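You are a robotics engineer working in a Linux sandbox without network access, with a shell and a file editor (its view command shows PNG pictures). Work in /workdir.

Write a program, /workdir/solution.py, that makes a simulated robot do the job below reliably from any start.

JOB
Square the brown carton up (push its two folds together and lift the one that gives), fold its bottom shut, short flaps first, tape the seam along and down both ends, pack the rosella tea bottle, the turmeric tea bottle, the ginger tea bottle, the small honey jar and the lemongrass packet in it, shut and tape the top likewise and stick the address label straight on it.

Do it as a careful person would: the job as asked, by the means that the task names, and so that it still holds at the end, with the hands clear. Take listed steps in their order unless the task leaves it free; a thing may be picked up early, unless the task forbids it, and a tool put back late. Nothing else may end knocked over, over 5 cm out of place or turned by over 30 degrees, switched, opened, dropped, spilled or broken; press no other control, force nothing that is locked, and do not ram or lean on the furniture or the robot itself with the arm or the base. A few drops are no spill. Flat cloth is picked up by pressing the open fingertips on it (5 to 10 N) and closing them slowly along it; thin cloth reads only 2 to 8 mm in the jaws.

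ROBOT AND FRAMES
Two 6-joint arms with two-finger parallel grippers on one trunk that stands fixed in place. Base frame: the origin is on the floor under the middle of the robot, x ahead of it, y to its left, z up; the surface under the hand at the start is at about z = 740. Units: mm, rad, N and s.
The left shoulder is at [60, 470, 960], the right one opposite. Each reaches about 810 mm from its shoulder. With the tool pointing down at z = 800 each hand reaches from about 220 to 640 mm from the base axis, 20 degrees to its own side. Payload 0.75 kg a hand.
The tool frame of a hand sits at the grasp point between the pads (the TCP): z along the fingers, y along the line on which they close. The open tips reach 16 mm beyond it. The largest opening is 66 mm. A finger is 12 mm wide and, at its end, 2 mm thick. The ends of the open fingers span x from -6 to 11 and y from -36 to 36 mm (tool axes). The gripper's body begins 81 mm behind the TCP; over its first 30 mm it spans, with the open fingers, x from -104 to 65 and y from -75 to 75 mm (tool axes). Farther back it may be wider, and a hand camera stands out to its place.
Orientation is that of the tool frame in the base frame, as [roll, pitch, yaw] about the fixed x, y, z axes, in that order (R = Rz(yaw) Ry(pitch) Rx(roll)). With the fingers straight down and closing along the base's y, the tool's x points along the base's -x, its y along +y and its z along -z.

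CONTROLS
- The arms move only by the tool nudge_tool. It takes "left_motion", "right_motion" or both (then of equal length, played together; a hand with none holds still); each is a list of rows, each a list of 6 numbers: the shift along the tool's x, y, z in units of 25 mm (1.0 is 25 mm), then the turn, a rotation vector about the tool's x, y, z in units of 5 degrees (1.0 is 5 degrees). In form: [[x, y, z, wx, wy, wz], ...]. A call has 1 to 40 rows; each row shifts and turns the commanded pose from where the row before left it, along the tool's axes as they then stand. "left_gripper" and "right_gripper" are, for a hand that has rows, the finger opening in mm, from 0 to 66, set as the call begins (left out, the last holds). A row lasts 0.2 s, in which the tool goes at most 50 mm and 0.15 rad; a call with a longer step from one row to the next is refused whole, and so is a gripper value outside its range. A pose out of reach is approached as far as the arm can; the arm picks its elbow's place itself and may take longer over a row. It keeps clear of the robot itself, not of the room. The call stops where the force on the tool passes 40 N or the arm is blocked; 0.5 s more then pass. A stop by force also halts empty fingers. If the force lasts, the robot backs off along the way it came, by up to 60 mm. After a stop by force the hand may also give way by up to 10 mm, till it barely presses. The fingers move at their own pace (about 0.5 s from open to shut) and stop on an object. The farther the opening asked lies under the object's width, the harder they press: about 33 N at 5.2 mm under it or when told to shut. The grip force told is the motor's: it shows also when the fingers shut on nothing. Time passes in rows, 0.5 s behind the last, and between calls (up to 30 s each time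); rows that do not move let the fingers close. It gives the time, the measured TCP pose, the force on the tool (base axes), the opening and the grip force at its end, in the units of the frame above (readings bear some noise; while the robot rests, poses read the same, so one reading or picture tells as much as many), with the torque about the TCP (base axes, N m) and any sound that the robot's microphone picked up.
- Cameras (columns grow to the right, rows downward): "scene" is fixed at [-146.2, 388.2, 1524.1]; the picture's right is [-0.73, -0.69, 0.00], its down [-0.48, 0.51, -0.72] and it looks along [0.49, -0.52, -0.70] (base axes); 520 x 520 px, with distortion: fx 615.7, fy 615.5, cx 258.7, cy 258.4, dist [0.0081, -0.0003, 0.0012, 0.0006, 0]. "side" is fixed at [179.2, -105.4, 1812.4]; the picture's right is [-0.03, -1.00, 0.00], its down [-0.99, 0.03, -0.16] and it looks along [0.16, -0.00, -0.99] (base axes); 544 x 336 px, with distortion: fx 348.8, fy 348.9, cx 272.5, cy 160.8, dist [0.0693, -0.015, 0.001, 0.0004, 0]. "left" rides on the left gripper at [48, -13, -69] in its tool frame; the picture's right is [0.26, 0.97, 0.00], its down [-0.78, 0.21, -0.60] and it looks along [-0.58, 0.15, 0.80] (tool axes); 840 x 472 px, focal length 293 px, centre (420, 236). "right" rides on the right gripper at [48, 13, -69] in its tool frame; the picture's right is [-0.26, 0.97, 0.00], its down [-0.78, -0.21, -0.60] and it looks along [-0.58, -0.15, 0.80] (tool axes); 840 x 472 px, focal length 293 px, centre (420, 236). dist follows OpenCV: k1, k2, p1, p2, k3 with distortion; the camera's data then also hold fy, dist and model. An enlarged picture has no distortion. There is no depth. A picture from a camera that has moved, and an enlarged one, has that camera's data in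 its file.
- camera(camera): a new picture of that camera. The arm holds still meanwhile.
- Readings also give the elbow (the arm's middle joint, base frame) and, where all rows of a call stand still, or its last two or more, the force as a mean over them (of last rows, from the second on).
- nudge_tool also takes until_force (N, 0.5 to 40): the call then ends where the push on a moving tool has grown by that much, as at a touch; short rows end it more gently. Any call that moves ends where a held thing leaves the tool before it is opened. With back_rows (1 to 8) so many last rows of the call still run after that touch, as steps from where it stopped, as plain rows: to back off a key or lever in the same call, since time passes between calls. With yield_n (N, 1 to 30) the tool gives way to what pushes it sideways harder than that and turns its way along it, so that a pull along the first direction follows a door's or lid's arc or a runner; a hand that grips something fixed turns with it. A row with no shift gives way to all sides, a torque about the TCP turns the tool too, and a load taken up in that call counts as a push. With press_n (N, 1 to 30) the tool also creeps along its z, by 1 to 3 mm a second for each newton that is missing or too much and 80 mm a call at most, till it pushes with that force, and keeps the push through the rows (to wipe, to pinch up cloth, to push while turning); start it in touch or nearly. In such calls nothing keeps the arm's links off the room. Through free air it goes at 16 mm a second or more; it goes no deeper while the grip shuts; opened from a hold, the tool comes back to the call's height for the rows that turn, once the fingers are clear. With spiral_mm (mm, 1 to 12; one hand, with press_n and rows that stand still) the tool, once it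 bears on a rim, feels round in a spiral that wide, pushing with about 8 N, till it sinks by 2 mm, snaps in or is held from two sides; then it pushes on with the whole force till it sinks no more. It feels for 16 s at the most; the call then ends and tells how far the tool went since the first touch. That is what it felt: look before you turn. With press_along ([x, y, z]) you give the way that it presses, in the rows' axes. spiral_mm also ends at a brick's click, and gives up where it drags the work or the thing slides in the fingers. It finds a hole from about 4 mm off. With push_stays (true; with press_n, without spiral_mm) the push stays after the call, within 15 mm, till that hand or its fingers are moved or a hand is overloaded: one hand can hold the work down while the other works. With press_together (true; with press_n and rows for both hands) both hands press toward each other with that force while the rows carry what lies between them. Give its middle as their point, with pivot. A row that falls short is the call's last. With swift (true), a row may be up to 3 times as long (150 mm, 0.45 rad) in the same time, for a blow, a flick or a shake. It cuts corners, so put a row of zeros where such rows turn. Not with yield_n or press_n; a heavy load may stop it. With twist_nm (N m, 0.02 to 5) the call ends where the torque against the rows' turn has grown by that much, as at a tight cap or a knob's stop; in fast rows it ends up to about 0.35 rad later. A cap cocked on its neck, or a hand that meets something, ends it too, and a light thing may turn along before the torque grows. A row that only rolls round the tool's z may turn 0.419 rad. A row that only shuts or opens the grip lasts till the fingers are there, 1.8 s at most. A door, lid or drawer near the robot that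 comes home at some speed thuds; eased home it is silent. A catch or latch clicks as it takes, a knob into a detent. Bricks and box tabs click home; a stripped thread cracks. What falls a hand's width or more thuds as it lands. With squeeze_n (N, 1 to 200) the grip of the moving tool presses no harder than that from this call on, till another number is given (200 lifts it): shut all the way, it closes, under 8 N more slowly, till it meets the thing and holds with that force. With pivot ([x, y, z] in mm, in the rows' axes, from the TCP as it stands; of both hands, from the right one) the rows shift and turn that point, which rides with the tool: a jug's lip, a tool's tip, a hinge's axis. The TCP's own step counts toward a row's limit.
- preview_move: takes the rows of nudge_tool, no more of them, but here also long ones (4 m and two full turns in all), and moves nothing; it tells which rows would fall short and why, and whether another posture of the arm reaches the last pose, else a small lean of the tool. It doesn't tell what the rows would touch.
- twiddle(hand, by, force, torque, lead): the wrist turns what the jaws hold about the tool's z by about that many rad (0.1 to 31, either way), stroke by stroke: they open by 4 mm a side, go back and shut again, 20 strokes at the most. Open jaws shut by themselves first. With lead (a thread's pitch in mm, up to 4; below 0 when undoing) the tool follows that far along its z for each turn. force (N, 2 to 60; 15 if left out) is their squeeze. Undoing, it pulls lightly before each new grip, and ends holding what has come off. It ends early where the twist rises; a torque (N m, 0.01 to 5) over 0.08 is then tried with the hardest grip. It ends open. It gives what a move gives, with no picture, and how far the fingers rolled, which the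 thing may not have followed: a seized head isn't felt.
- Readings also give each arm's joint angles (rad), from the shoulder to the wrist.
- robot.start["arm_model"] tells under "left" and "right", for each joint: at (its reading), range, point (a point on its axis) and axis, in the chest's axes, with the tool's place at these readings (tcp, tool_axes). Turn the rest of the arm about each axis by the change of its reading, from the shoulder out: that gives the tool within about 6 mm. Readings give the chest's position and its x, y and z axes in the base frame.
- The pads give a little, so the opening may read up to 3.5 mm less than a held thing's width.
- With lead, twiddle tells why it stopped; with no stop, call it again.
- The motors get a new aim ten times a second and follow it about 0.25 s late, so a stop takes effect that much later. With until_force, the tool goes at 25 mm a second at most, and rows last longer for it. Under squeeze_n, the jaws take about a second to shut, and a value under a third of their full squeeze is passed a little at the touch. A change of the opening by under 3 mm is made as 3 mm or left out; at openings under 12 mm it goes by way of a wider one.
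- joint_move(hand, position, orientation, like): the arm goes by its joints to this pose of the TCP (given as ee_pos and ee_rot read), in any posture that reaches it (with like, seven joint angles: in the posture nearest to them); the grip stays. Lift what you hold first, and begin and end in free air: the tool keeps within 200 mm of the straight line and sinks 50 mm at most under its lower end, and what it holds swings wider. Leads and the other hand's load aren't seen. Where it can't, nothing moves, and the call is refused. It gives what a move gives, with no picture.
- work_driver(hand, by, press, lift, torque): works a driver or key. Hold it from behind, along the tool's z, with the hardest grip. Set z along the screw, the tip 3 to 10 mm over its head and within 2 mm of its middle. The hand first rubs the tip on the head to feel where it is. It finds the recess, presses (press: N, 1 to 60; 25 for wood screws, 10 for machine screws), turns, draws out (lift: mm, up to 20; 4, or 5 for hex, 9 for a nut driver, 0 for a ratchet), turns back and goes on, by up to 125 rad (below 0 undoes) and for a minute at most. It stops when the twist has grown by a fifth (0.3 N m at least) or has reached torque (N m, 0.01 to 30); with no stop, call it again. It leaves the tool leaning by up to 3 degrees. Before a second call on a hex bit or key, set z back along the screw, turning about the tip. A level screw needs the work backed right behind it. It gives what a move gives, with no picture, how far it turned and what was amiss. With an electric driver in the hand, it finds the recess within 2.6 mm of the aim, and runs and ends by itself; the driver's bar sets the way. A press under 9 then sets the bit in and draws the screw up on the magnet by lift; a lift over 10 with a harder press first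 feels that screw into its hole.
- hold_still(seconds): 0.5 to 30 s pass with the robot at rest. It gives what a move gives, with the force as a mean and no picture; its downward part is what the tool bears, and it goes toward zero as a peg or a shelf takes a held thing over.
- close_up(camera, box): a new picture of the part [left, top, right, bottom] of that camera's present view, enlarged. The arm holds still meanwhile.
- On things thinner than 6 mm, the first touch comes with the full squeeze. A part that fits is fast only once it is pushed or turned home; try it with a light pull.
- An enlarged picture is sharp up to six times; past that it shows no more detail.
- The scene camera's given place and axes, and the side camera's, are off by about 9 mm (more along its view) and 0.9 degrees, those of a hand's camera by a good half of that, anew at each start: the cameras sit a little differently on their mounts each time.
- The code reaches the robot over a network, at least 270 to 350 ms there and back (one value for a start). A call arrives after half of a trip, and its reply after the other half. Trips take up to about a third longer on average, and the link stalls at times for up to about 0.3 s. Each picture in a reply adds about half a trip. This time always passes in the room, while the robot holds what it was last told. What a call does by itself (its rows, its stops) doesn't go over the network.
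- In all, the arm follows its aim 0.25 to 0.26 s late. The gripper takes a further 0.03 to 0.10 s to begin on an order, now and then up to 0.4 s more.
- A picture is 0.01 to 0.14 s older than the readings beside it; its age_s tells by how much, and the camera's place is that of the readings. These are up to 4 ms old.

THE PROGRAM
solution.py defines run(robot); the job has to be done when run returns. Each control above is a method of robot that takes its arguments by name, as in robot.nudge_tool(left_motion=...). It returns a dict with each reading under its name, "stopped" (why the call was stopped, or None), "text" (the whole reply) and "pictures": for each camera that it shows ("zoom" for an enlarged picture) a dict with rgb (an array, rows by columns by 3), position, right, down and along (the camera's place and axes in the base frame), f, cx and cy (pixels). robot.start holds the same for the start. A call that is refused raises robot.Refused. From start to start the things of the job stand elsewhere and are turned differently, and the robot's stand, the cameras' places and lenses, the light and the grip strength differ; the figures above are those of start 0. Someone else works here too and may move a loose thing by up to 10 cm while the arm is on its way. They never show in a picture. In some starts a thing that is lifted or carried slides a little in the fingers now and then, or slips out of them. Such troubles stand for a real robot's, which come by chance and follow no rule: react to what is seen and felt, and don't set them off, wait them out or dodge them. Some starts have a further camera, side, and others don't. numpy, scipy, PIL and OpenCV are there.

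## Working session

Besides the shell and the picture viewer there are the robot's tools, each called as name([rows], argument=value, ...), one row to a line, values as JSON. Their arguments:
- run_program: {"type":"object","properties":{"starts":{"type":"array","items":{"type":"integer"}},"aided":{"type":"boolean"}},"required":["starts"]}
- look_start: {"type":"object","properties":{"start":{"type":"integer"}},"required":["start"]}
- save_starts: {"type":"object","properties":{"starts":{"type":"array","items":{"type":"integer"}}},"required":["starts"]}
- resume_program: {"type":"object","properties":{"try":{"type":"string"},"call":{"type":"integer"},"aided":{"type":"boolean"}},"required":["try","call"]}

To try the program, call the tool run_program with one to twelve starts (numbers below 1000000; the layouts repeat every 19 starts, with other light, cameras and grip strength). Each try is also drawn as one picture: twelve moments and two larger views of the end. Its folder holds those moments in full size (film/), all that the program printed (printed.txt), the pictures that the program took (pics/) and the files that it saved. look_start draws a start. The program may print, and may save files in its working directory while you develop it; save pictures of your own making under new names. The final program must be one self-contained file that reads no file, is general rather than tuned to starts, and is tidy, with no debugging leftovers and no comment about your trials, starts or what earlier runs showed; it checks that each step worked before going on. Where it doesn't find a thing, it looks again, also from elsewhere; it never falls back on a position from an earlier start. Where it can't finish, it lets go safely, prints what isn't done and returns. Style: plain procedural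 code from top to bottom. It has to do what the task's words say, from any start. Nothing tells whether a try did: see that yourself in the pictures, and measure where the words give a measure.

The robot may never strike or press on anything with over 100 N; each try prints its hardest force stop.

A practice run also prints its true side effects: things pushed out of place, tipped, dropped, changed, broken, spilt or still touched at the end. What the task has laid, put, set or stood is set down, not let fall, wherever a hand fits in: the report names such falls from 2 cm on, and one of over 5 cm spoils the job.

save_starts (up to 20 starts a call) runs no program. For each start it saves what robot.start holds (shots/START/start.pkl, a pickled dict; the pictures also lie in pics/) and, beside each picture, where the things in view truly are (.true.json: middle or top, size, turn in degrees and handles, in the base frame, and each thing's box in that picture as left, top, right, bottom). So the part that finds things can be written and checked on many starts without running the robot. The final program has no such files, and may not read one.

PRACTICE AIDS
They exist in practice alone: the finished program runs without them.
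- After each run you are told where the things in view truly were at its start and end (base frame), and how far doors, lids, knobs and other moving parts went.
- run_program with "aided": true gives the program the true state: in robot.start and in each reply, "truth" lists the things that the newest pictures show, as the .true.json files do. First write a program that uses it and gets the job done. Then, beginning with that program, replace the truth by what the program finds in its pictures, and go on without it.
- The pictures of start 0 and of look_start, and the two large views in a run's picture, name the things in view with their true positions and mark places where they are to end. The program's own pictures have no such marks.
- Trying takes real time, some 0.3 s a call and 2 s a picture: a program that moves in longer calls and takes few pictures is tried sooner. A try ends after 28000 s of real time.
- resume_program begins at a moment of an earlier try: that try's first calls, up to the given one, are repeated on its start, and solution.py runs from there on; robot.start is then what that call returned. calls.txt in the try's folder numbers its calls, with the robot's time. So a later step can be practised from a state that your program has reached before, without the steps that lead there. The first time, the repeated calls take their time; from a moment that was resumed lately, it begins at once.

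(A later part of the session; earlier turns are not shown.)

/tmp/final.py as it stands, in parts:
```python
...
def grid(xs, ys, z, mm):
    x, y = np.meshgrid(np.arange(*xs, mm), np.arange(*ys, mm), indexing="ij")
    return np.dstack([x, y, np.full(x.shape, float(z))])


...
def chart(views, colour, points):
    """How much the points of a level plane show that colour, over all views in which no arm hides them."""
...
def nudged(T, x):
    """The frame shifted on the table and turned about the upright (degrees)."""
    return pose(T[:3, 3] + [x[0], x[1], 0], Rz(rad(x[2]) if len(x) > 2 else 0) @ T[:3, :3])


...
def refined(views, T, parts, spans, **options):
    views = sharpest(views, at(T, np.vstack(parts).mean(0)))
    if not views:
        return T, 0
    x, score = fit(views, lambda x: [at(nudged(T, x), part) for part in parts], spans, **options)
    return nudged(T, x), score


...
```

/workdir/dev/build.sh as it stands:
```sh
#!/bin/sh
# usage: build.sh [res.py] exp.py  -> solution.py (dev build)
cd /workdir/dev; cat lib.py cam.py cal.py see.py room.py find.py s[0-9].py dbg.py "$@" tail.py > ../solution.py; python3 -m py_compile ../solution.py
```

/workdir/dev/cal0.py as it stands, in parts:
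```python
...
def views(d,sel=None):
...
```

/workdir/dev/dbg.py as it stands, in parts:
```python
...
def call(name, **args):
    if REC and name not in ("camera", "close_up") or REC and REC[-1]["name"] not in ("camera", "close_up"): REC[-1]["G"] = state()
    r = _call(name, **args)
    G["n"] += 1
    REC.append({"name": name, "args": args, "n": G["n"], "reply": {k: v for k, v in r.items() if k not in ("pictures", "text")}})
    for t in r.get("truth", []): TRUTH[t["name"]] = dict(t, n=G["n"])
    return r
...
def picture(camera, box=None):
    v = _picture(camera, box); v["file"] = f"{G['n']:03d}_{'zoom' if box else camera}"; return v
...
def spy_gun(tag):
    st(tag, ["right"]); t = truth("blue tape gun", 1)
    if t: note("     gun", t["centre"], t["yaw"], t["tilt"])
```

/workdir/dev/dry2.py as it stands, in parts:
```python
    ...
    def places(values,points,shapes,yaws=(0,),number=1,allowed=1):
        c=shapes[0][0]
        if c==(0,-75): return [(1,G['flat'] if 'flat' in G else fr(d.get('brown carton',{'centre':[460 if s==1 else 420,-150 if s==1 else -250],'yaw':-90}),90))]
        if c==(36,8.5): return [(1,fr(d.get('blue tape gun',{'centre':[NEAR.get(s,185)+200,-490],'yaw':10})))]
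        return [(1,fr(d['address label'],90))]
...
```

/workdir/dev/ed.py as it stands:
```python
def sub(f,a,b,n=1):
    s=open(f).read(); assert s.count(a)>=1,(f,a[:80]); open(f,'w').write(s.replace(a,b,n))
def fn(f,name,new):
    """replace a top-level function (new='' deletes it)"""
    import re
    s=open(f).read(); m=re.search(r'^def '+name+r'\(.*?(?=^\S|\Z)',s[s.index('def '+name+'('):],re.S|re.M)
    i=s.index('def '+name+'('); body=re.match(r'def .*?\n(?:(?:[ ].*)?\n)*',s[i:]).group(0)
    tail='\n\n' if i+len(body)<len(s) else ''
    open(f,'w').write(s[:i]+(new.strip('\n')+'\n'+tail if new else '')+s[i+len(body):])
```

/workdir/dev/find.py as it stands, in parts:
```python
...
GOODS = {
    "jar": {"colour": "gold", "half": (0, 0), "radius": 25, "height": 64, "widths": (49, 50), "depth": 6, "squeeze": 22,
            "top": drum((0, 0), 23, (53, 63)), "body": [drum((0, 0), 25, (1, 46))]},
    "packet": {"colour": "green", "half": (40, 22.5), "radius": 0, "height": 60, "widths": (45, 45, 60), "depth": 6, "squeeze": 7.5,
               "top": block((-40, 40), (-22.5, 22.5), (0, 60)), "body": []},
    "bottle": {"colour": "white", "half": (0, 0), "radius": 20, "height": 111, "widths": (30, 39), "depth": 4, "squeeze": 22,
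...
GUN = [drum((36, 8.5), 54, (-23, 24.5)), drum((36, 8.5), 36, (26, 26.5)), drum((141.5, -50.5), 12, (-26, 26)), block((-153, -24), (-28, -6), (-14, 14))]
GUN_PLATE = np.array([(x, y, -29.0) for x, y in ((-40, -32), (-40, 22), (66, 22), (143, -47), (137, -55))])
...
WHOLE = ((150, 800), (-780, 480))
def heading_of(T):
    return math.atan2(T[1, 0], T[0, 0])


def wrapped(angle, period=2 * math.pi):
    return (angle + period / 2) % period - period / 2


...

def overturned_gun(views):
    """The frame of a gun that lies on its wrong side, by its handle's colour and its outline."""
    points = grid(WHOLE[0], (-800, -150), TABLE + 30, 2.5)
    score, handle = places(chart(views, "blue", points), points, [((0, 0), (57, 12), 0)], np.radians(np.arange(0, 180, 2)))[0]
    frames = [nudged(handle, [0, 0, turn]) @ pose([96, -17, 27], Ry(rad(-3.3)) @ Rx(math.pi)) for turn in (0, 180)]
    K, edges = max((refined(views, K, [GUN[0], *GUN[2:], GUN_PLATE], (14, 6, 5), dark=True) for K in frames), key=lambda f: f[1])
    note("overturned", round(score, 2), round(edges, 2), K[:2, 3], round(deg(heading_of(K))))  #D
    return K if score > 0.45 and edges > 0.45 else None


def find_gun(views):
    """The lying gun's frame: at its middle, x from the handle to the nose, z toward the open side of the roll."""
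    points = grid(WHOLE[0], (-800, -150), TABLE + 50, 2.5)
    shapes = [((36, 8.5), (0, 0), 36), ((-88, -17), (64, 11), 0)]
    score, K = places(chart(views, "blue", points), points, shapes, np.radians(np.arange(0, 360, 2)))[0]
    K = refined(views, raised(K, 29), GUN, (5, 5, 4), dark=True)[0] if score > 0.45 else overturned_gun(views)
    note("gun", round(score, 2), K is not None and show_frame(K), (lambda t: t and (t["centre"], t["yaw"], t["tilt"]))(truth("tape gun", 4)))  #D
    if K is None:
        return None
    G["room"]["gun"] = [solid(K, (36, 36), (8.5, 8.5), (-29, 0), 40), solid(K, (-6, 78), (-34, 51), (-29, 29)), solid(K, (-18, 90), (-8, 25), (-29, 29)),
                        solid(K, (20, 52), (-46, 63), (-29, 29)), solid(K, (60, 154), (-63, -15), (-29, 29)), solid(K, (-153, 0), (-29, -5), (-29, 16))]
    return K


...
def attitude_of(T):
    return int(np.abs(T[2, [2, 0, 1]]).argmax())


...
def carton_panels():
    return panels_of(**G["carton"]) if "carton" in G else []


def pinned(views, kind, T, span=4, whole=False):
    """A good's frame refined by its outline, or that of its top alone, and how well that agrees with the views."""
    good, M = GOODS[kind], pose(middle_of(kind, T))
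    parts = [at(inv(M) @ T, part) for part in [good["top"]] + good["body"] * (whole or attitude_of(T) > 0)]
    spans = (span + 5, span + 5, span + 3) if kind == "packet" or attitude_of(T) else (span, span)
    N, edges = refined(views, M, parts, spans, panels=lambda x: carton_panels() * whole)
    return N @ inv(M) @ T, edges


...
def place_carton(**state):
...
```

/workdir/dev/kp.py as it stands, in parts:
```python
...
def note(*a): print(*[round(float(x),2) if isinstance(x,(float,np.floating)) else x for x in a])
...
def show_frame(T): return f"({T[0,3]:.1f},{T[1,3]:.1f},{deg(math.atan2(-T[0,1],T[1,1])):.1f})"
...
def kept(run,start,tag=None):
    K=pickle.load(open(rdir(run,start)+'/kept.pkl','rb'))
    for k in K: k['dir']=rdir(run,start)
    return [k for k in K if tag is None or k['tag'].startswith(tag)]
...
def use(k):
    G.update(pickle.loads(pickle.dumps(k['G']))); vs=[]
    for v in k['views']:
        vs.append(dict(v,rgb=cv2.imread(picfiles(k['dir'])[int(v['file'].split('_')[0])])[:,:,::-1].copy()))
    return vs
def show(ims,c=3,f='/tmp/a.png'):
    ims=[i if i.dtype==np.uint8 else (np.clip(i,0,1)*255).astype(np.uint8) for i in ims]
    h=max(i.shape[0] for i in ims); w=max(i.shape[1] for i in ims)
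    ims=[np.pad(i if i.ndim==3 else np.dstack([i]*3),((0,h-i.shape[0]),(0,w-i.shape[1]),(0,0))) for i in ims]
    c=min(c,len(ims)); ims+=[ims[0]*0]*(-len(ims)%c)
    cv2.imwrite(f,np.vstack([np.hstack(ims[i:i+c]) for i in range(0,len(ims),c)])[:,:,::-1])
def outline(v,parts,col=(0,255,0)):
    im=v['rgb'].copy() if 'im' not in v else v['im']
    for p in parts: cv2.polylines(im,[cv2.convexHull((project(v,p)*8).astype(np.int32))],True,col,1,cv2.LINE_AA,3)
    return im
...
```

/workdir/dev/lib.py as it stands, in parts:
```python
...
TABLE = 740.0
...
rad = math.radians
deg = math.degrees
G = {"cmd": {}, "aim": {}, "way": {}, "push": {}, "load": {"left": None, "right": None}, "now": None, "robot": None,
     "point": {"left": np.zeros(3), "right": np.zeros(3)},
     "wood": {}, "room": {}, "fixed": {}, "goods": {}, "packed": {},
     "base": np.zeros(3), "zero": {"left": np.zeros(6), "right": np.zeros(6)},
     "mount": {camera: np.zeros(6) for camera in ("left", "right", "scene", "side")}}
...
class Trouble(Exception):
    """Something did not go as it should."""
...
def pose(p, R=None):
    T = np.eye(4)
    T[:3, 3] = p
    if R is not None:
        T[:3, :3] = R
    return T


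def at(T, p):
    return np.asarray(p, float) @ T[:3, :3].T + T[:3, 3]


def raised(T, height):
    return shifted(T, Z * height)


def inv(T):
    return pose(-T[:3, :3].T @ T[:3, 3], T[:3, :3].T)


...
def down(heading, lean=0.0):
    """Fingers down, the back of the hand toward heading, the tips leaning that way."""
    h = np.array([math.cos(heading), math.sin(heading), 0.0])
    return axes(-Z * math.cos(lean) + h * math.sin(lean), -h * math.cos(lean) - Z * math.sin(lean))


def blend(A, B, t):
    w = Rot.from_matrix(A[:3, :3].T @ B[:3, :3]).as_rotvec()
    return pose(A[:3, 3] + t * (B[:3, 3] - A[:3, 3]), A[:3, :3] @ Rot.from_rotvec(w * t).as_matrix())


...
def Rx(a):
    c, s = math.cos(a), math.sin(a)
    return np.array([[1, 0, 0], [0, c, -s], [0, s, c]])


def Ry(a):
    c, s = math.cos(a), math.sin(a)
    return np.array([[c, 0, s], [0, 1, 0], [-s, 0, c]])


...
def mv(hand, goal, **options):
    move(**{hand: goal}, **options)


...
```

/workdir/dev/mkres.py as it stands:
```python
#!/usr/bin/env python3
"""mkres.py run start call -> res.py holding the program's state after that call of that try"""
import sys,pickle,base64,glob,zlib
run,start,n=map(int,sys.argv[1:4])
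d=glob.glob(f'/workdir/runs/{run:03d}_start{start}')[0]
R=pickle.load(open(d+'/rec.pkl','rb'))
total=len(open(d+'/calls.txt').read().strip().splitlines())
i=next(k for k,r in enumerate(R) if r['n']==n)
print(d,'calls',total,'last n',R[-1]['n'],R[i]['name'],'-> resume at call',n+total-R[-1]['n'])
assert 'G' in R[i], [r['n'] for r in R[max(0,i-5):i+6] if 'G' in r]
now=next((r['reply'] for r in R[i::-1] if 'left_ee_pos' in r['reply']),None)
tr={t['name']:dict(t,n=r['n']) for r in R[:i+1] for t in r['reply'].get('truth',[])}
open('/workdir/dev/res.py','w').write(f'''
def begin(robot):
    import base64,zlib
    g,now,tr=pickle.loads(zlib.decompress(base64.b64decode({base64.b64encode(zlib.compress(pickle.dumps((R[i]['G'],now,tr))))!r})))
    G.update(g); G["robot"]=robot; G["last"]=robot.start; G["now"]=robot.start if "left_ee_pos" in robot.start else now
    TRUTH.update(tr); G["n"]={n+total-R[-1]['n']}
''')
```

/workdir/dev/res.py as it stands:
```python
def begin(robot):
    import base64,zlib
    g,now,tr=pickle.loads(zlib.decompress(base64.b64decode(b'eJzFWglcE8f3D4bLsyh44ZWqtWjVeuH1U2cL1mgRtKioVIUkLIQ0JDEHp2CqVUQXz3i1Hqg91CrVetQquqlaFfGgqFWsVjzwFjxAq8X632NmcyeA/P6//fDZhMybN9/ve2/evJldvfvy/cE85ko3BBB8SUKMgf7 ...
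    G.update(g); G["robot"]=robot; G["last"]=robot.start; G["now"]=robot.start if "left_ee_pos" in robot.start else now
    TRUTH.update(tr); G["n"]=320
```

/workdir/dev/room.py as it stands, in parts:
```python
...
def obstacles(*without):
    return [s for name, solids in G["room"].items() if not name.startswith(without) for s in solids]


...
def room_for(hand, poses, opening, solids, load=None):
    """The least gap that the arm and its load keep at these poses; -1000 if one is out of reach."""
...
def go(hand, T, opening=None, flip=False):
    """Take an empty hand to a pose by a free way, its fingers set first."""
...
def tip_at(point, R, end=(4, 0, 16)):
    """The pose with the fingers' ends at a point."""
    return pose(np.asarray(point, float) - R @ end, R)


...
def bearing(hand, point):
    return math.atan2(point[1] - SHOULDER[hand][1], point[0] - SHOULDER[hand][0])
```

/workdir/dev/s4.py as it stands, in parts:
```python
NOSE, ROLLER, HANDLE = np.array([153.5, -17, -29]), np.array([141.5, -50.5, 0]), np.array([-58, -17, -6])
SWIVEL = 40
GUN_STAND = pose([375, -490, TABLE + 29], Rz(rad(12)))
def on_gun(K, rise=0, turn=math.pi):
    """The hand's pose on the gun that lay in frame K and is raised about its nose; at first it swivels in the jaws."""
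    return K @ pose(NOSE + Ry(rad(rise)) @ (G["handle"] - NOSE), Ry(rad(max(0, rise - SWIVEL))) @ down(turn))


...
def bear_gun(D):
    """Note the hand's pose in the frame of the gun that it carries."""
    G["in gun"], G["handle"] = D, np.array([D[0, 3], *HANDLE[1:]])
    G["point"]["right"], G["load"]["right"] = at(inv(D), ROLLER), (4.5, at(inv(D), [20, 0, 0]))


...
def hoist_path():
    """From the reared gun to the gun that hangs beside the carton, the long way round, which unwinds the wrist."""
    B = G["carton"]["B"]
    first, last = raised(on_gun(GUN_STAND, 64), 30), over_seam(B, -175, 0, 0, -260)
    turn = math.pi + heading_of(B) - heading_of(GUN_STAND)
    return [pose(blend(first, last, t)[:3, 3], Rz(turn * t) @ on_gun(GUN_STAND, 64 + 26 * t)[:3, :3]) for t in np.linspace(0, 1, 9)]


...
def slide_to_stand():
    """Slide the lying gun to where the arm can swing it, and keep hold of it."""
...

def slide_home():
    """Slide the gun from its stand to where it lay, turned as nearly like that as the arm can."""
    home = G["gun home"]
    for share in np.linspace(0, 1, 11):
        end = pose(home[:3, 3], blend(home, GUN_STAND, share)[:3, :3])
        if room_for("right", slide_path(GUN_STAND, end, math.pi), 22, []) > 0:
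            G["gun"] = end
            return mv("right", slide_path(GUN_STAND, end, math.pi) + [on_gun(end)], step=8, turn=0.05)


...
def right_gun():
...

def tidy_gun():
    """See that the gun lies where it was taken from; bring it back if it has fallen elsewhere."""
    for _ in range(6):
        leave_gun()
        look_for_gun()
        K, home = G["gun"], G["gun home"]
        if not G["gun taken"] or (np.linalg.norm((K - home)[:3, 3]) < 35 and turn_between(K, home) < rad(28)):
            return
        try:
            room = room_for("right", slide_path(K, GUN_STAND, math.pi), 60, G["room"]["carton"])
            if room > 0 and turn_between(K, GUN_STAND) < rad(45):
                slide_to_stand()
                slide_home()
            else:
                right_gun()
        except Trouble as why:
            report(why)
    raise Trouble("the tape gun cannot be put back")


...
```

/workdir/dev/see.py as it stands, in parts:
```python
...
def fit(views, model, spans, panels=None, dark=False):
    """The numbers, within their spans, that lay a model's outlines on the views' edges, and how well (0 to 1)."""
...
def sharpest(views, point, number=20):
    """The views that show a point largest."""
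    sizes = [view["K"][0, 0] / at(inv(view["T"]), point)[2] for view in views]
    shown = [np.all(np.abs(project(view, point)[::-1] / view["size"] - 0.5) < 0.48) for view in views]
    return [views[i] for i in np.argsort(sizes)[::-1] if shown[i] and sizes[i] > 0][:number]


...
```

View /tmp/a.png

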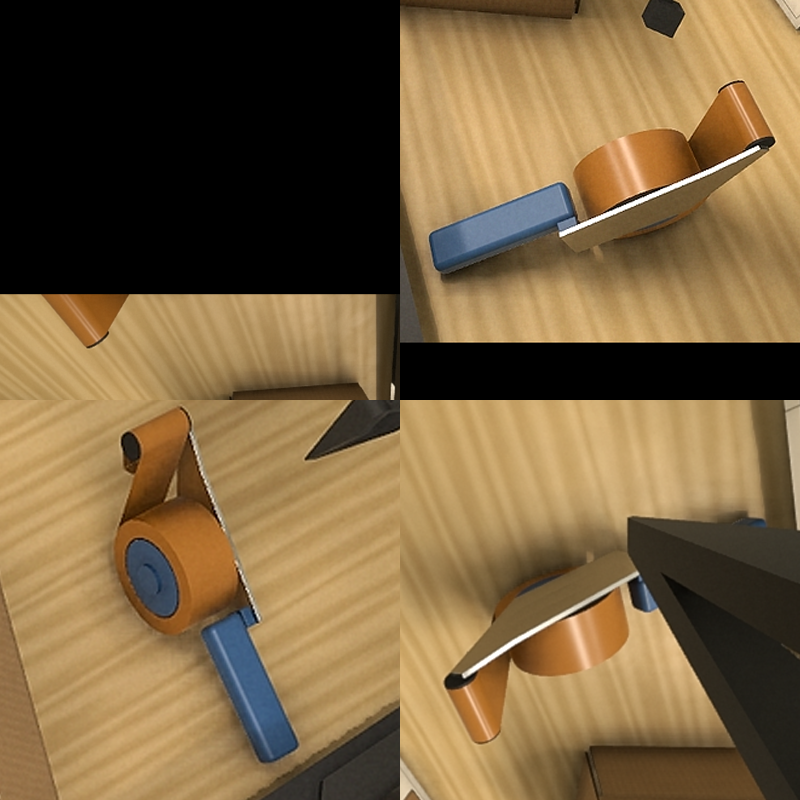

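```bash
cd /workdir/dev; cat > edit1.py <<'E'
from ed import *
fn('find.py','overturned_gun','''def overturned_gun(views):
    """The frame of a gun that lies on its wrong side or stands on either edge, by its handle's colour and its outline."""
    points = grid(WHOLE[0], (-800, -150), TABLE + 30, 2.5)
    score, handle = places(chart(views, "blue", points), points, [((0, 0), (57, 14), 0)], np.radians(np.arange(0, 180, 2)))[0]
    found = []
    for (height, pitch, roll_), turn in itertools.product(((27, -3.3, 180), (49.5, -18.7, -90), (45.5, -6.7, 90)), (0, 180)):
        R = Ry(rad(pitch)) @ Rx(rad(roll_))
        K = nudged(handle, [0, 0, turn]) @ pose([*R[:2] @ [92, 17, 0], height], R)
        found.append(refined(views, K, [GUN[0], *GUN[2:], GUN_PLATE], (14, 6, 5), dark=True))
    K, edges = max(found, key=lambda f: f[1])
    note("overturned", round(score, 2), [round(float(f[1]), 2) for f in found], K[:3, 3], round(deg(heading_of(K))))  #D
    return K if score > 0.35 and edges > 0.44 else None
''')
sub('s4.py','''def tidy_gun():''','''def tip_gun_over():
    """Push a gun that stands on edge over onto its plate."""
    K = G["gun"]
    spots = [at(K, [36, 8.5, z]) + height * Z for z, height in ((52, 80), (52, 34), (-40, 34))]
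    paths = [[tip_at(spot, down(bearing("right", spots[0]) + rad(turn), rad(lean))) for spot in spots] for lean in (0, 20, 35) for turn in (0, 45, 90, -45)]
    room, path = max(((room_for("right", path, 0, obstacles("gun")), path) for path in paths), key=lambda option: min(option[0], 20))
    if room < 0:
        raise Trouble("the tape gun stands where the hand cannot get at it")
    go("right", path[0], 0)
    mv("right", path[1:], step=6)
    spy_gun("tipped")  #D


def tidy_gun():''')
sub('s4.py','''                slide_home()
            else:
                right_gun()''','''                slide_home()
            elif abs(K[2, 2]) > 0.5:
                right_gun()
            else:
                tip_gun_over()''')
sub('find.py','K is not None and show_frame(K)','K is not None and (K[:2, 3], round(deg(heading_of(K))))')
E
python3 edit1.py; rm edit1.py
cat > t26.py <<'E'
exec(open('/workdir/dev/kp.py').read())
for run,start,idx in ((97,109,(-5,-4,-1)),(95,109,(-1,)),(94,109,(-1,)),(86,29,(0,-1)),(86,23,(-1,))):
  for i in idx:
    k=kept(run,start,'tape gun')[i]; v=use(k); t=k['truth'].get('blue tape gun'); print(run,len(v),t and (t['centre'],t['yaw'],t['tilt']))
    overturned_gun(v)
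    if run>94: overturned_gun([w for w in v if w['camera']!='side'])
E
python3 t26.py
```

```text
97 3 (array([ 360.2, -479.6,  789. ]), -3.8, 90)
overturned 0.66 [0.37, 0.3, 0.63, 0.29, 0.4, 0.3] [ 361.61 -476.31  789.5 ] -4
overturned 0.83 [0.43, 0.0, 0.4, 0.0, 0.43, 0.0] [ 360.92 -460.3   785.5 ] 3
97 4 (array([ 360.2, -479.6,  789. ]), -3.8, 90)
overturned 0.63 [0.36, 0.3, 0.53, 0.29, 0.37, 0.3] [ 361.61 -476.37  789.5 ] -4
overturned 0.75 [0.39, 0.0, 0.37, 0.0, 0.39, 0.0] [ 363.44 -474.06  767.  ] 5
97 7 (array([ 360.2, -479.6,  789. ]), -3.8, 90)
overturned 0.6 [0.34, 0.29, 0.52, 0.29, 0.36, 0.3] [ 361.49 -477.39  789.5 ] -3
overturned 0.7 [0.35, 0.3, 0.33, 0.33, 0.33, 0.36] [ 191.58 -474.49  785.5 ] -173
95 3 (array([ 387.9, -370.5,  768. ]), -23.8, 174)
overturned 0.78 [0.3, 0.59, 0.23, 0.32, 0.27, 0.36] [ 387.43 -370.35  767.  ] -24
overturned 0.75 [0.3, 0.57, 0.23, 0.33, 0.27, 0.36] [ 387.2  -369.79  767.  ] -24
94 3 (array([ 372.2, -475.6,  769. ]), 8.2, 0)
overturned 0.79 [0.33, 0.36, 0.33, 0.32, 0.37, 0.36] [ 374.78 -493.46  785.5 ] 7
86 49 (array([ 504., -585.,  769.]), 25.0, 0)
overturned 0.45 [0.27, 0.19, 0.22, 0.18, 0.29, 0.18] [ 498.67 -616.53  785.5 ] 21
86 3 (array([ 481. , -592.9,  769. ]), 23.7, 0)
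overturned 0.33 [0.19, 0.29, 0.21, 0.25, 0.21, 0.26] [ 473.66 -657.89  767.  ] -87
86 3 (array([ 392.3, -642.5,  769. ]), 22.7, 0)
overturned 0.55 [0.29, 0.29, 0.26, 0.22, 0.31, 0.32] [ 239.65 -734.68  785.5 ] -161
```

```bash
cd /workdir/dev; cat > edit1.py <<'E'
from ed import *
fn('find.py','overturned_gun','''def overturned_guns(views):
    """Frames of a gun that lies on its wrong side or stands on either edge, and how well their outlines agree with the views."""
    points = grid(WHOLE[0], (-800, -150), TABLE + 30, 2.5)
    _, handle = places(chart(views, "blue", points), points, [((0, 0), (57, 14), 0)], np.radians(np.arange(0, 180, 2)))[0]
    found = []
    for (height, pitch, over), turn in itertools.product(((27, -3.3, 180), (49.5, -18.7, -90), (45.5, -6.7, 90)), (0, 180)):
        R = Ry(rad(pitch)) @ Rx(rad(over))
        K = nudged(handle, [0, 0, turn]) @ pose([*R[:2] @ [92, 17, 0], height], R)
        N, edges = refined(views, handle, [at(inv(handle) @ K, part) for part in (GUN[0], *GUN[2:], GUN_PLATE)], (14, 14, 12), dark=True)
        found.append((N @ inv(handle) @ K, edges))
    note("overturned", [round(float(f[1]), 2) for f in found], max(found, key=lambda f: f[1])[0][:3, 3])  #D
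    return found
''')
sub('find.py','''    K = refined(views, raised(K, 29), GUN, (5, 5, 4), dark=True)[0] if score > 0.45 else overturned_gun(views)
''','''    K, edges = refined(views, raised(K, 29), GUN, (5, 5, 4), dark=True)
    if score < 0.45:
        K, edges = max([(K, edges)] + overturned_guns(views), key=lambda f: f[1])
''')
sub('find.py','K is not None and (K[:2, 3], round(deg(heading_of(K))))','round(edges, 2), K[:3, 3], round(deg(heading_of(K)))')
sub('find.py','''    if K is None:
        return None
    G["room"]["gun"]''','''    if score < 0.45 and edges < 0.47:
        return None
    G["room"]["gun"]''')
E
python3 edit1.py; rm edit1.py; sed -i 's/overturned_gun(/overturned_guns(/' t26.py; python3 t26.py
```

```text
97 3 (array([ 360.2, -479.6,  789. ]), -3.8, 90)
overturned [0.37, 0.35, 0.63, 0.31, 0.4, 0.32] [ 361.39 -476.64  789.5 ]
overturned [0.43, 0.0, 0.7, 0.0, 0.43, 0.0] [ 361.36 -477.17  789.5 ]
97 4 (array([ 360.2, -479.6,  789. ]), -3.8, 90)
overturned [0.36, 0.35, 0.53, 0.31, 0.38, 0.32] [ 361.39 -476.64  789.5 ]
overturned [0.39, 0.0, 0.51, 0.0, 0.39, 0.0] [ 361.38 -477.81  789.5 ]
97 7 (array([ 360.2, -479.6,  789. ]), -3.8, 90)
overturned [0.34, 0.3, 0.52, 0.29, 0.35, 0.31] [ 361.22 -477.68  789.5 ]
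overturned [0.35, 0.31, 0.51, 0.33, 0.35, 0.36] [ 361.24 -477.96  789.5 ]
95 3 (array([ 387.9, -370.5,  768. ]), -23.8, 174)
overturned [0.3, 0.59, 0.26, 0.32, 0.28, 0.35] [ 387.06 -369.92  767.  ]
overturned [0.3, 0.57, 0.26, 0.38, 0.28, 0.36] [ 387.69 -369.99  767.  ]
94 3 (array([ 372.2, -475.6,  769. ]), 8.2, 0)
overturned [0.32, 0.36, 0.33, 0.35, 0.36, 0.36] [ 372.56 -488.69  785.5 ]
86 49 (array([ 504., -585.,  769.]), 25.0, 0)
overturned [0.28, 0.19, 0.25, 0.18, 0.29, 0.18] [ 497.78 -616.57  785.5 ]
86 3 (array([ 481. , -592.9,  769. ]), 23.7, 0)
overturned [0.19, 0.28, 0.21, 0.32, 0.21, 0.26] [ 485.18 -667.34  789.5 ]
86 3 (array([ 392.3, -642.5,  769. ]), 22.7, 0)
overturned [0.3, 0.36, 0.26, 0.27, 0.33, 0.37] [ 238.62 -722.67  785.5 ]
```

```bash
cd /workdir/dev; ./mkres.py 97 109 372; cat > e47.py <<'E'


def run(robot):
    begin(robot); G["step"] = 4
    tidy_gun()
    for i in (1, 6, 4, 8, 3):
        place_carton(flaps=[70, 70, 90, 90])
        G["handle"] = HANDLE
        slide_to_stand()
        mv("right", [on_gun(GUN_STAND, rise) for rise in (10, 20, 30, 40, 50, 62)], step=12)
        bear_gun(pose(HANDLE, Ry(-rad(SWIVEL)) @ down(math.pi))); del G["room"]["gun"]
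        path = hoist_path()
        mv("right", path[:i] + [blend(path[i - 1], path[i], 0.2)], step=18)
        with contextlib.suppress(Trouble):
            mv("right", path[i], step=18, grip=25)
        call("hold_still", seconds=1.5); picture("side"); spy_gun("DROPPED")
        tidy_gun()
E
./build.sh res.py e47.py
```

```text
/workdir/runs/097_start109 calls 396 last n 396 hold_still -> resume at call 372
```

resume_program(try="097_start109", call=372, aided=true)

```text
start 109: the program ran to its end; ended at 1038 s after 155 calls; force stops 0; side effects: none; picture: runs/098_start109/film.png
truly, at the start (base frame, mm): brown carton middle [363.0, -75.0, 742.0], turned -90.0 degrees; rosella tea bottle middle [421.0, 278.0, 795.0], turned 113.0 degrees; brown carton inside top [303.0, -75.0, 818.0], turned -90.0 degrees; turmeric tea bottle middle [247.0, 180.0, 795.0], turned -92.0 degrees; ginger tea bottle middle [251.0, 255.0, 795.0], turned -106.0 degrees; small honey jar middle [316.0, 140.0, 772.0], turned 88.0 degrees; lemongrass packet middle [334.0, 259.0, 770.0], turned 87.0 degrees; address label middle [478.0, 175.0, 815.0], turned -90.0 degrees; brown carton left bottom flap middle [263.0, -40.0, 748.0], turned to 0.0 degrees (shut 90.0, open 0.0); brown carton front bottom flap middle [259.0, -75.0, 742.0], turned to 0.0 degrees (shut 90.0, open 0.0); brown carton left wall middle [363.0, -40.0, 748.0], turned to 2.0 degrees (shut 90.0, open 0.0); brown carton back bottom flap middle [259.0, -225.0, 751.0], turned to 0.0 degrees (shut 90.0, open 0.0); brown carton left top flap middle [463.0, -40.0, 748.0], turned to 0.0 degrees (shut 90.0, open 0.0); brown carton back wall middle [363.0, -225.0, 751.0], turned to 178.0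 degrees (shut 90.0, open 0.0); brown carton front top flap middle [467.0, -75.0, 742.0], turned to 0.0 degrees (shut 90.0, open 0.0); brown carton right bottom flap middle [263.0, -260.0, 744.0], turned to -0.0 degrees (shut 90.0, open 0.0)
truly, at the end (base frame, mm): brown carton middle [322.0, -230.0, 881.0], turned -23.0 degrees; rosella tea bottle middle [421.0, 278.0, 795.0], turned 113.0 degrees; brown carton inside top [352.0, -159.0, 941.0], turned -23.0 degrees; turmeric tea bottle middle [247.0, 180.0, 795.0], turned -92.0 degrees; ginger tea bottle middle [251.0, 255.0, 795.0], turned -106.0 degrees; small honey jar middle [362.0, 151.0, 772.0], turned 86.0 degrees; lemongrass packet middle [334.0, 259.0, 770.0], turned 87.0 degrees; address label middle [478.0, 175.0, 815.0], turned -90.0 degrees; blue tape gun middle [512.0, -639.0, 769.0], turned 21.0 degrees; label feeder middle [504.0, 175.0, 777.0], turned -90.0 degrees
truly, parts that move: brown carton left bottom flap turns from 90 (shut) to 0 (open) degrees: 0 at the start, 0 to 92.7 on the way, 92.7 at the end; brown carton front bottom flap turns from 90 (shut) to 0 (open) degrees: 0 at the start, 0 to 46.4 on the way, 46.4 at the end; brown carton left wall turns from 90 (shut) to 0 (open) degrees: 2 at the start, 2 to 87.4 on the way, 87.4 at the end; brown carton back bottom flap turns from 90 (shut) to 0 (open) degrees: 0 at the start, 0 to 46.6 on the way, 46.6 at the end; brown carton left top flap turns from 90 (shut) to 0 (open) degrees: 0 at the start, 0 to 0 on the way, -0 at the end; brown carton back wall turns from 90 (shut) to 0 (open) degrees: 178 at the start, 92.6 to 178 on the way, 92.6 at the end; brown carton front top flap turns from 90 (shut) to 0 (open) degrees: 0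 at the start, 0 to 0.4 on the way, 0.4 at the end; brown carton right bottom flap turns from 90 (shut) to 0 (open) degrees: -0 at the start, -0 to 95.9 on the way, 95.9 at the end
```

```bash
cd /workdir/runs/098_start109; grep -v "^handle\|^gun gripped" log.txt | cut -c1-170
```

```text
gun 0.74 0.73 [ 394.2 -652.   769. ] 13 (array([ 394.8, -655.5,  769. ]), 13.2, 0)
gun 0.79 0.77 [ 379.9 -470.7  769. ] 9 (array([ 380.2, -473.6,  769. ]), 9.2, 0)
DROPPED #411 t=824 |r [ 458 -486  995] e=[1 2 3] F=[12  1 -2] g=24.6
     gun [ 474.2 -466.3  883. ] 24.2 72
gun 0.77 0.74 [ 407.6 -634.8  769. ] 23 (array([ 406.7, -638.5,  769. ]), 23.2, 0)
gun 0.78 0.77 [ 378.6 -471.5  769. ] 9 (array([ 379.2, -473.6,  769. ]), 8.2, 0)
DROPPED #449 t=908 |r [ 454 -480 1109] e=[ 1 -1  6] F=[-2  1 -3] g=25.0
     gun [ 517.7 -640.1  769. ] 21.2 0
gun 0.73 0.62 [ 515.7 -632.5  769. ] 14 (array([ 517.7, -640.1,  769. ]), 21.2, 0)
TROUBLE the tape gun is not where it was
gun 0.72 0.66 [ 514.3 -632.7  769. ] 13 (array([ 517.7, -640.1,  769. ]), 21.2, 0)
TROUBLE the tape gun is not where it was
gun 0.72 0.66 [ 514.6 -632.7  769. ] 13 (array([ 517.7, -640.1,  769. ]), 21.2, 0)
TROUBLE the tape gun is not where it was
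gun 0.72 0.66 [ 514.5 -632.4  769. ] 13 (array([ 517.7, -640.1,  769. ]), 21.2, 0)
TROUBLE the tape gun is not where it was
gun 0.72 0.66 [ 515.  -632.6  769. ] 14 (array([ 517.7, -640.1,  769. ]), 21.2, 0)
TROUBLE the tape gun is not where it was
gun 0.72 0.66 [ 515.1 -632.6  769. ] 14 (array([ 517.7, -640.1,  769. ]), 21.2, 0)
TROUBLE the tape gun is not where it was
CRASH ['raise Trouble("the tape gun cannot be put back")', '<run_path>.Trouble: the tape gun cannot be put back'] None
END 527 1037 MB 243
```

```bash
cd /workdir/dev; cat > t27.py <<'E'
exec(open('/workdir/dev/kp.py').read())
k=kept(98,109,'tape gun')[-1]; v=use(k); K=find_gun(v)
ims=[cv2.resize(outline(w,[at(K,p) for p in GUN]),None,fx=400/w['size'][0],fy=400/w['size'][0]) for w in v[1:]]
k=kept(98,109,'hover')[-1]; v=use(k); ims+=[cv2.resize(outline(v[0],[at(K,p) for p in GUN]),None,fx=.75,fy=.75)]
show(ims,2)
E
python3 t27.py; grep "^handle" ../runs/098_start109/log.txt
```

```text
gun 0.72 0.66 [ 515.07 -632.62  769.  ] 14 None
handle 0.97 [-2.4 -1.5]
handle 0.97 [-6.2 -1. ]
handle 0.97 [-5.3 -2.1]
handle 0.96 [-6.2 -1.1]
handle 0.73 [ -2.4 -17.9]
handle 0.69 [  1.7 -18.9]
handle 0.69 [  1.7 -18.9]
handle 0.68 [  1.7 -18.9]
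handle 0.73 [ -2.5 -17.9]
handle 0.72 [ -2.4 -17.9]
```

View /tmp/a.png

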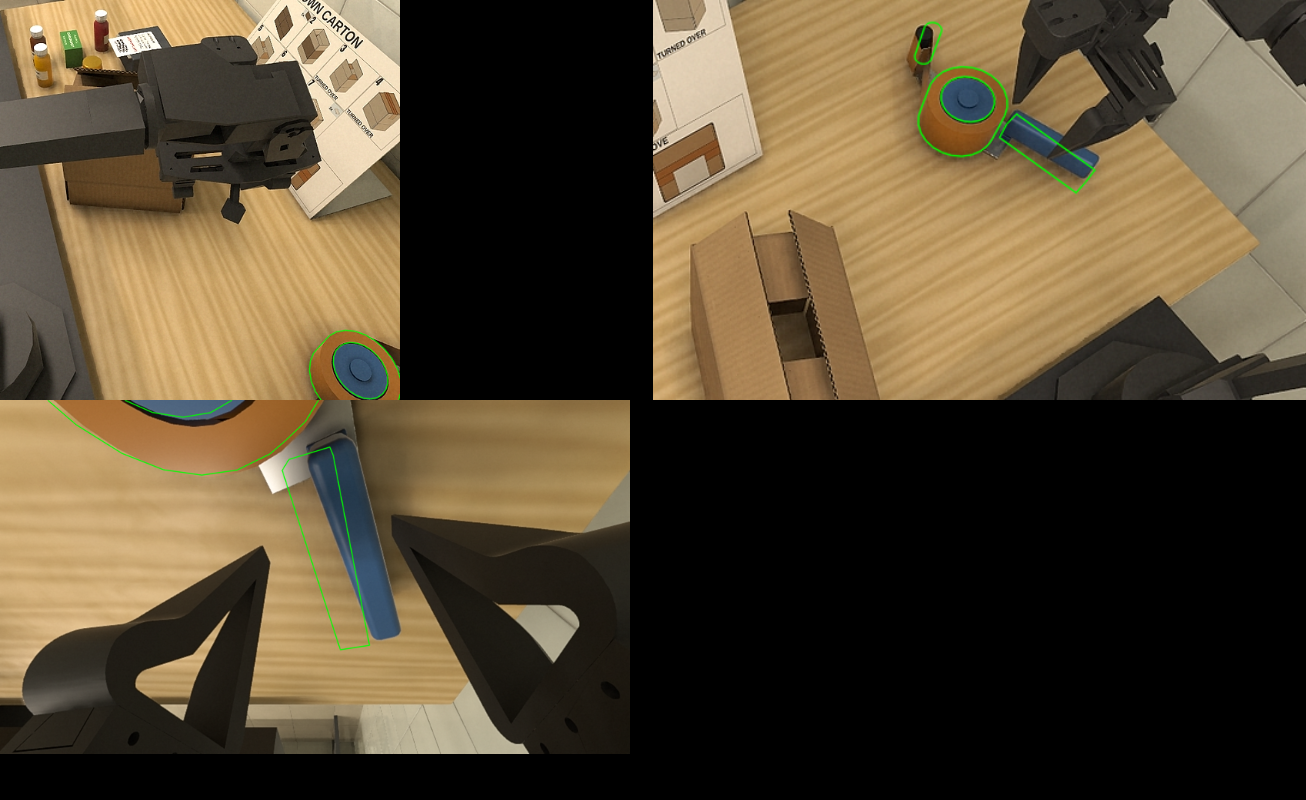

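```bash
cd /workdir/dev; cat > edit1.py <<'E'
from ed import *
fn('see.py','refined','''def refined(views, T, parts, spans, pivot=(0, 0, 0), **options):
    """A thing's frame, shifted and turned about a point of its own till its outline fits the views best; and how well."""
    def moved(x):
        return nudged(T @ pose(pivot), x) @ inv(pose(pivot))

    views = sharpest(views, at(T, np.vstack(parts).mean(0)))
    if not views:
        return T, 0
    x, score = fit(views, lambda x: [at(moved(x), part) for part in parts], spans, **options)
    return moved(x), score
''')
sub('find.py','''        N, edges = refined(views, handle, [at(inv(handle) @ K, part) for part in (GUN[0], *GUN[2:], GUN_PLATE)], (14, 14, 12), dark=True)
        found.append((N @ inv(handle) @ K, edges))
''','''        found.append(refined(views, K, [GUN[0], *GUN[2:], GUN_PLATE], (14, 14, 12), (-92, -17, 0), dark=True))
''')
sub('find.py','GUN, (5, 5, 4), dark=True)','GUN, (6, 6, 11), (36, 8.5, 0), dark=True)')
fn('find.py','pinned','''def pinned(views, kind, T, span=4, whole=False):
    """A good's frame refined by its outline, or that of its top alone, and how well that agrees with the views."""
    good = GOODS[kind]
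    parts = [good["top"]] + good["body"] * (whole or attitude_of(T) > 0)
    spans = (span + 5, span + 5, span + 3) if kind == "packet" or attitude_of(T) else (span, span)
    return refined(views, T, parts, spans, Z * good["height"] / 2, panels=lambda x: carton_panels() * whole)
''')
E
python3 edit1.py; rm edit1.py
cat > t27.py <<'E'
exec(open('/workdir/dev/kp.py').read())
note=lambda *a:0; out=[]
for d in sorted(glob.glob('/workdir/runs/08[36]_start*')+glob.glob('/workdir/runs/09[4578]_start*')):
    run,start=int(d[14:17]),int(d.split('start')[1])
    for k in kept(run,start,'tape gun')[:6]:
        t=k['truth'].get('blue tape gun')
        if not t or len(k['views'])>20: continue
        try: v=use(k)
        except Exception: continue
        K=find_gun(v)
        if K is None: print(run,start,'none',len(v),t['centre']); continue
        h=at(K,[-103.4,-17,0])-at(G.get('frame',np.eye(4)),t['handles'][0]); e=np.r_[(h@K[:3,:3])[:2],deg(wrapped(heading_of(K)-rad(t['yaw'])))]; out.append(e)
        if np.abs(e).max()>4.5: print(run,start,len(v),t['centre'],e)
print(len(out),np.abs(out).mean(0),np.abs(out).max(0))
E
time python3 t27.py 2>&1 | grep -v WARN
```

```text
83 13 3 [ 540.2 -630.7  769. ] [-10.96  -4.5    0.47]
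83 13 3 [ 542.2 -629.7  769. ] [-11.72  -3.6    0.74]
83 13 3 [ 543.2 -628.7  769. ] [-11.32  -4.37   0.02]
83 13 3 [ 541.2 -628.7  769. ] [-11.7   -4.36   0.3 ]
83 20 3 [ 460.8 -524.3  769. ] [-10.97   1.79   0.02]
83 20 3 [ 459.8 -522.3  769. ] [-11.05   2.33  -0.07]
83 27 3 [ 466.5 -574.2  769. ] [-11.     2.56  -0.27]
83 27 3 [ 466.5 -574.2  769. ] [-10.83   2.94  -0.48]
83 27 3 [ 466.5 -574.2  769. ] [-10.38   1.94   0.12]
83 27 3 [ 465.5 -574.2  769. ] [-10.74   3.5   -0.58]
83 27 3 [ 467.5 -574.2  769. ] [-10.75   2.34   0.12]
83 30 3 [ 438.8 -605.3  769. ] [-8.45  0.36 -0.01]
83 30 3 [ 438.8 -607.3  769. ] [-8.06  1.03  0.03]
83 33 3 [ 372.9 -475.3  769. ] [-10.27   1.87   0.13]
83 33 3 [ 378.9 -475.3  769. ] [-10.69   2.     0.2 ]
83 35 3 [ 452.7 -591.7  769. ] [-9.88  1.6   0.55]
83 35 3 [ 454.7 -590.7  769. ] [-9.73  0.78  0.72]
83 37 3 [ 449.  -614.2  769. ] [-11.44   1.43  -0.16]
83 37 3 [ 446.9 -612.2  769. ] [-11.77   1.16  -0.08]
83 38 3 [ 374.6 -558.1  769. ] [-9.29 -0.11  0.45]
83 38 3 [ 376.7 -561.1  769. ] [-9.18 -0.67  0.78]
83 40 3 [ 417.1 -613.3  769. ] [-10.56   2.37   0.65]
83 40 3 [ 418.1 -613.3  769. ] [-9.99  2.05  0.19]
83 6 3 [ 375.  -565.4  769. ] [-10.59   0.43   0.39]
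83 6 3 [ 372.1 -568.5  769. ] [-10.79   0.21   0.23]
83 9 3 [ 421.5 -567.1  769. ] [-11.05  -0.68  -0.24]
83 9 3 [ 423.5 -569.1  769. ] [-11.18  -1.22  -0.24]
86 22 3 [ 465.2 -557.8  769. ] [-10.73   1.36  -0.42]
86 22 3 [ 461.2 -557.8  769. ] [-10.91   2.31  -0.7 ]
86 23 3 [ 392.3 -640.5  769. ] [-10.13   0.47  -0.21]
86 23 3 [ 392.3 -642.5  769. ] [-9.2   0.79  0.34]
86 24 3 [ 397.7 -611.1  769. ] [-10.47   1.21   0.78]
86 24 3 [ 398.7 -614.1  769. ] [-10.13   1.72   0.57]
86 26 3 [ 520.3 -486.3  769. ] [-9.22 -0.55  0.01]
86 26 3 [ 521.3 -485.3  769. ] [-9.24  0.06  0.1 ]
86 29 3 [ 486.9 -594.   769. ] [-10.39   5.03  -1.04]
86 29 3 [ 481.  -592.9  769. ] [-10.93   3.14  -0.43]
86 32 3 [ 536.  -633.9  769. ] [-10.06   0.85  -0.9 ]
86 32 3 [ 533.  -634.8  769. ] [-9.21  0.88 -0.9 ]
86 36 3 [ 460.7 -600.5  769. ] [-8.77  2.11  0.66]
86 36 3 [ 462.7 -603.5  769. ] [-8.26  2.14 -0.29]
86 46 3 [ 465.9 -573.6  769. ] [-9.57  3.81 -0.3 ]
86 46 3 [ 464.8 -575.6  769. ] [-9.83  4.68 -0.08]
86 50 3 [ 505.7 -496.6  769. ] [-10.47   2.45   0.33]
86 50 3 [ 504.7 -495.6  769. ] [-10.74   3.3   -0.21]
86 52 3 [ 368.4 -472.   769. ] [-10.11   2.17   0.34]
86 52 3 [ 372.4 -472.   769. ] [-10.11   1.25   0.52]
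86 54 3 [ 456.4 -591.7  769. ] [-8.56 -0.59  0.84]
86 54 3 [ 450.4 -592.7  769. ] [-9.45 -0.58  0.84]
94 109 3 [ 372.2 -474.6  769. ] [-10.09   2.38   0.32]
94 109 3 [ 372.2 -475.6  769. ] [-10.08   2.21   0.13]
95 109 3 [ 387.9 -370.5  768. ] [-10.87  -0.39  -0.5 ]
97 109 3 [ 568.1 -431.   769. ] [-8.57 -0.23 -0.15]
97 109 3 [ 384.3 -492.6  769. ] [-9.15  2.7   0.42]
97 109 3 [ 360.2 -479.6  789. ] [-8.57 -3.38 -0.14]
97 109 4 [ 360.2 -479.6  789. ] [-8.57 -3.38 -0.14]
97 109 5 [ 360.2 -479.6  789. ] [-8.57 -3.38 -0.14]
97 109 6 [ 360.2 -479.6  789. ] [-8.57 -3.38 -0.14]
98 109 3 [ 394.8 -655.5  769. ] [-8.68  3.61  0.01]
98 109 3 [ 380.2 -473.6  769. ] [-9.82  2.25  0.01]
98 109 3 [ 406.7 -638.5  769. ] [-7.89  3.6   0.08]
98 109 3 [ 379.2 -473.6  769. ] [-9.78  2.04  0.7 ]
98 109 3 [ 517.7 -640.1  769. ] [-8.3   4.2  -0.42]
98 109 3 [ 517.7 -640.1  769. ] [-8.63  4.47 -0.42]
64 [9.95 2.11 0.36] [11.77  5.03  1.04]
real	1m2.600s
user	1m10.503s
sys	0m2.820s
```

```bash
cd /workdir/dev; sed -i 's/for i in (1, 6, 4, 8, 3):/for i, t in ((2, 0), (1, 0.2), (2, 0.3), (4, 0), (8, 0), (3, 0), (1, 0.8), (7, 0.5)):/; s/blend(path\[i - 1\], path\[i\], 0.2)/blend(path[i - 1], path[i], t)/' e47.py; ./build.sh res.py e47.py
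```

```text
(no output)
```

resume_program(try="097_start109", call=372, aided=true)

```text
start 109: the program ran to its end; ended at 1564 s after 397 calls; force stops 3, the hardest at 47 N; side effects: order gun is still touched; picture: runs/099_start109/film.png
truly, at the start (base frame, mm): brown carton middle [363.0, -75.0, 742.0], turned -90.0 degrees; rosella tea bottle middle [421.0, 278.0, 795.0], turned 113.0 degrees; brown carton inside top [303.0, -75.0, 818.0], turned -90.0 degrees; turmeric tea bottle middle [247.0, 180.0, 795.0], turned -92.0 degrees; ginger tea bottle middle [251.0, 255.0, 795.0], turned -106.0 degrees; small honey jar middle [316.0, 140.0, 772.0], turned 88.0 degrees; lemongrass packet middle [334.0, 259.0, 770.0], turned 87.0 degrees; address label middle [478.0, 175.0, 815.0], turned -90.0 degrees; brown carton left bottom flap middle [263.0, -40.0, 748.0], turned to 0.0 degrees (shut 90.0, open 0.0); brown carton front bottom flap middle [259.0, -75.0, 742.0], turned to 0.0 degrees (shut 90.0, open 0.0); brown carton left wall middle [363.0, -40.0, 748.0], turned to 2.0 degrees (shut 90.0, open 0.0); brown carton back bottom flap middle [259.0, -225.0, 751.0], turned to 0.0 degrees (shut 90.0, open 0.0); brown carton left top flap middle [463.0, -40.0, 748.0], turned to 0.0 degrees (shut 90.0, open 0.0); brown carton back wall middle [363.0, -225.0, 751.0], turned to 178.0 degrees (shut 90.0, open 0.0); brown carton front top flap middle [467.0, -75.0, 742.0], turned to 0.0 degrees (shut 90.0, open 0.0); brown carton right bottom flap middle [263.0, -260.0, 744.0], turned to -0.0 degrees (shut 90.0, open 0.0)
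truly, at the end (base frame, mm): brown carton middle [322.0, -230.0, 881.0], turned -23.0 degrees; rosella tea bottle middle [421.0, 278.0, 795.0], turned 113.0 degrees; brown carton inside top [352.0, -159.0, 941.0], turned -23.0 degrees; turmeric tea bottle middle [247.0, 180.0, 795.0], turned -92.0 degrees; ginger tea bottle middle [251.0, 255.0, 795.0], turned -106.0 degrees; small honey jar middle [362.0, 151.0, 772.0], turned 86.0 degrees; lemongrass packet middle [334.0, 259.0, 770.0], turned 87.0 degrees; address label middle [478.0, 175.0, 815.0], turned -90.0 degrees; blue tape gun middle [348.0, -657.0, 789.0], turned 3.0 degrees; label feeder middle [504.0, 175.0, 777.0], turned -90.0 degrees; brown carton front top flap middle [322.0, -229.0, 778.0], turned to 0.4 degrees (shut 90.0, open 0.0)
truly, parts that move: brown carton left bottom flap turns from 90 (shut) to 0 (open) degrees: 0 at the start, 0 to 92.7 on the way, 92.7 at the end; brown carton front bottom flap turns from 90 (shut) to 0 (open) degrees: 0 at the start, 0 to 46.4 on the way, 46.4 at the end; brown carton left wall turns from 90 (shut) to 0 (open) degrees: 2 at the start, 2 to 87.4 on the way, 87.4 at the end; brown carton back bottom flap turns from 90 (shut) to 0 (open) degrees: 0 at the start, 0 to 46.6 on the way, 46.6 at the end; brown carton left top flap turns from 90 (shut) to 0 (open) degrees: 0 at the start, 0 to 0 on the way, -0 at the end; brown carton back wall turns from 90 (shut) to 0 (open) degrees: 178 at the start, 178 to 178 on the way, 178 at the end; brown carton front top flap turns from 90 (shut) to 0 (open) degrees: 0 at the start, 0 to 0.4 on the way, 0.4 at the end; brown carton right bottom flap turns from 90 (shut) to 0 (open) degrees: -0 at the start,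 -0 to 95.9 on the way, 95.9 at the end
```

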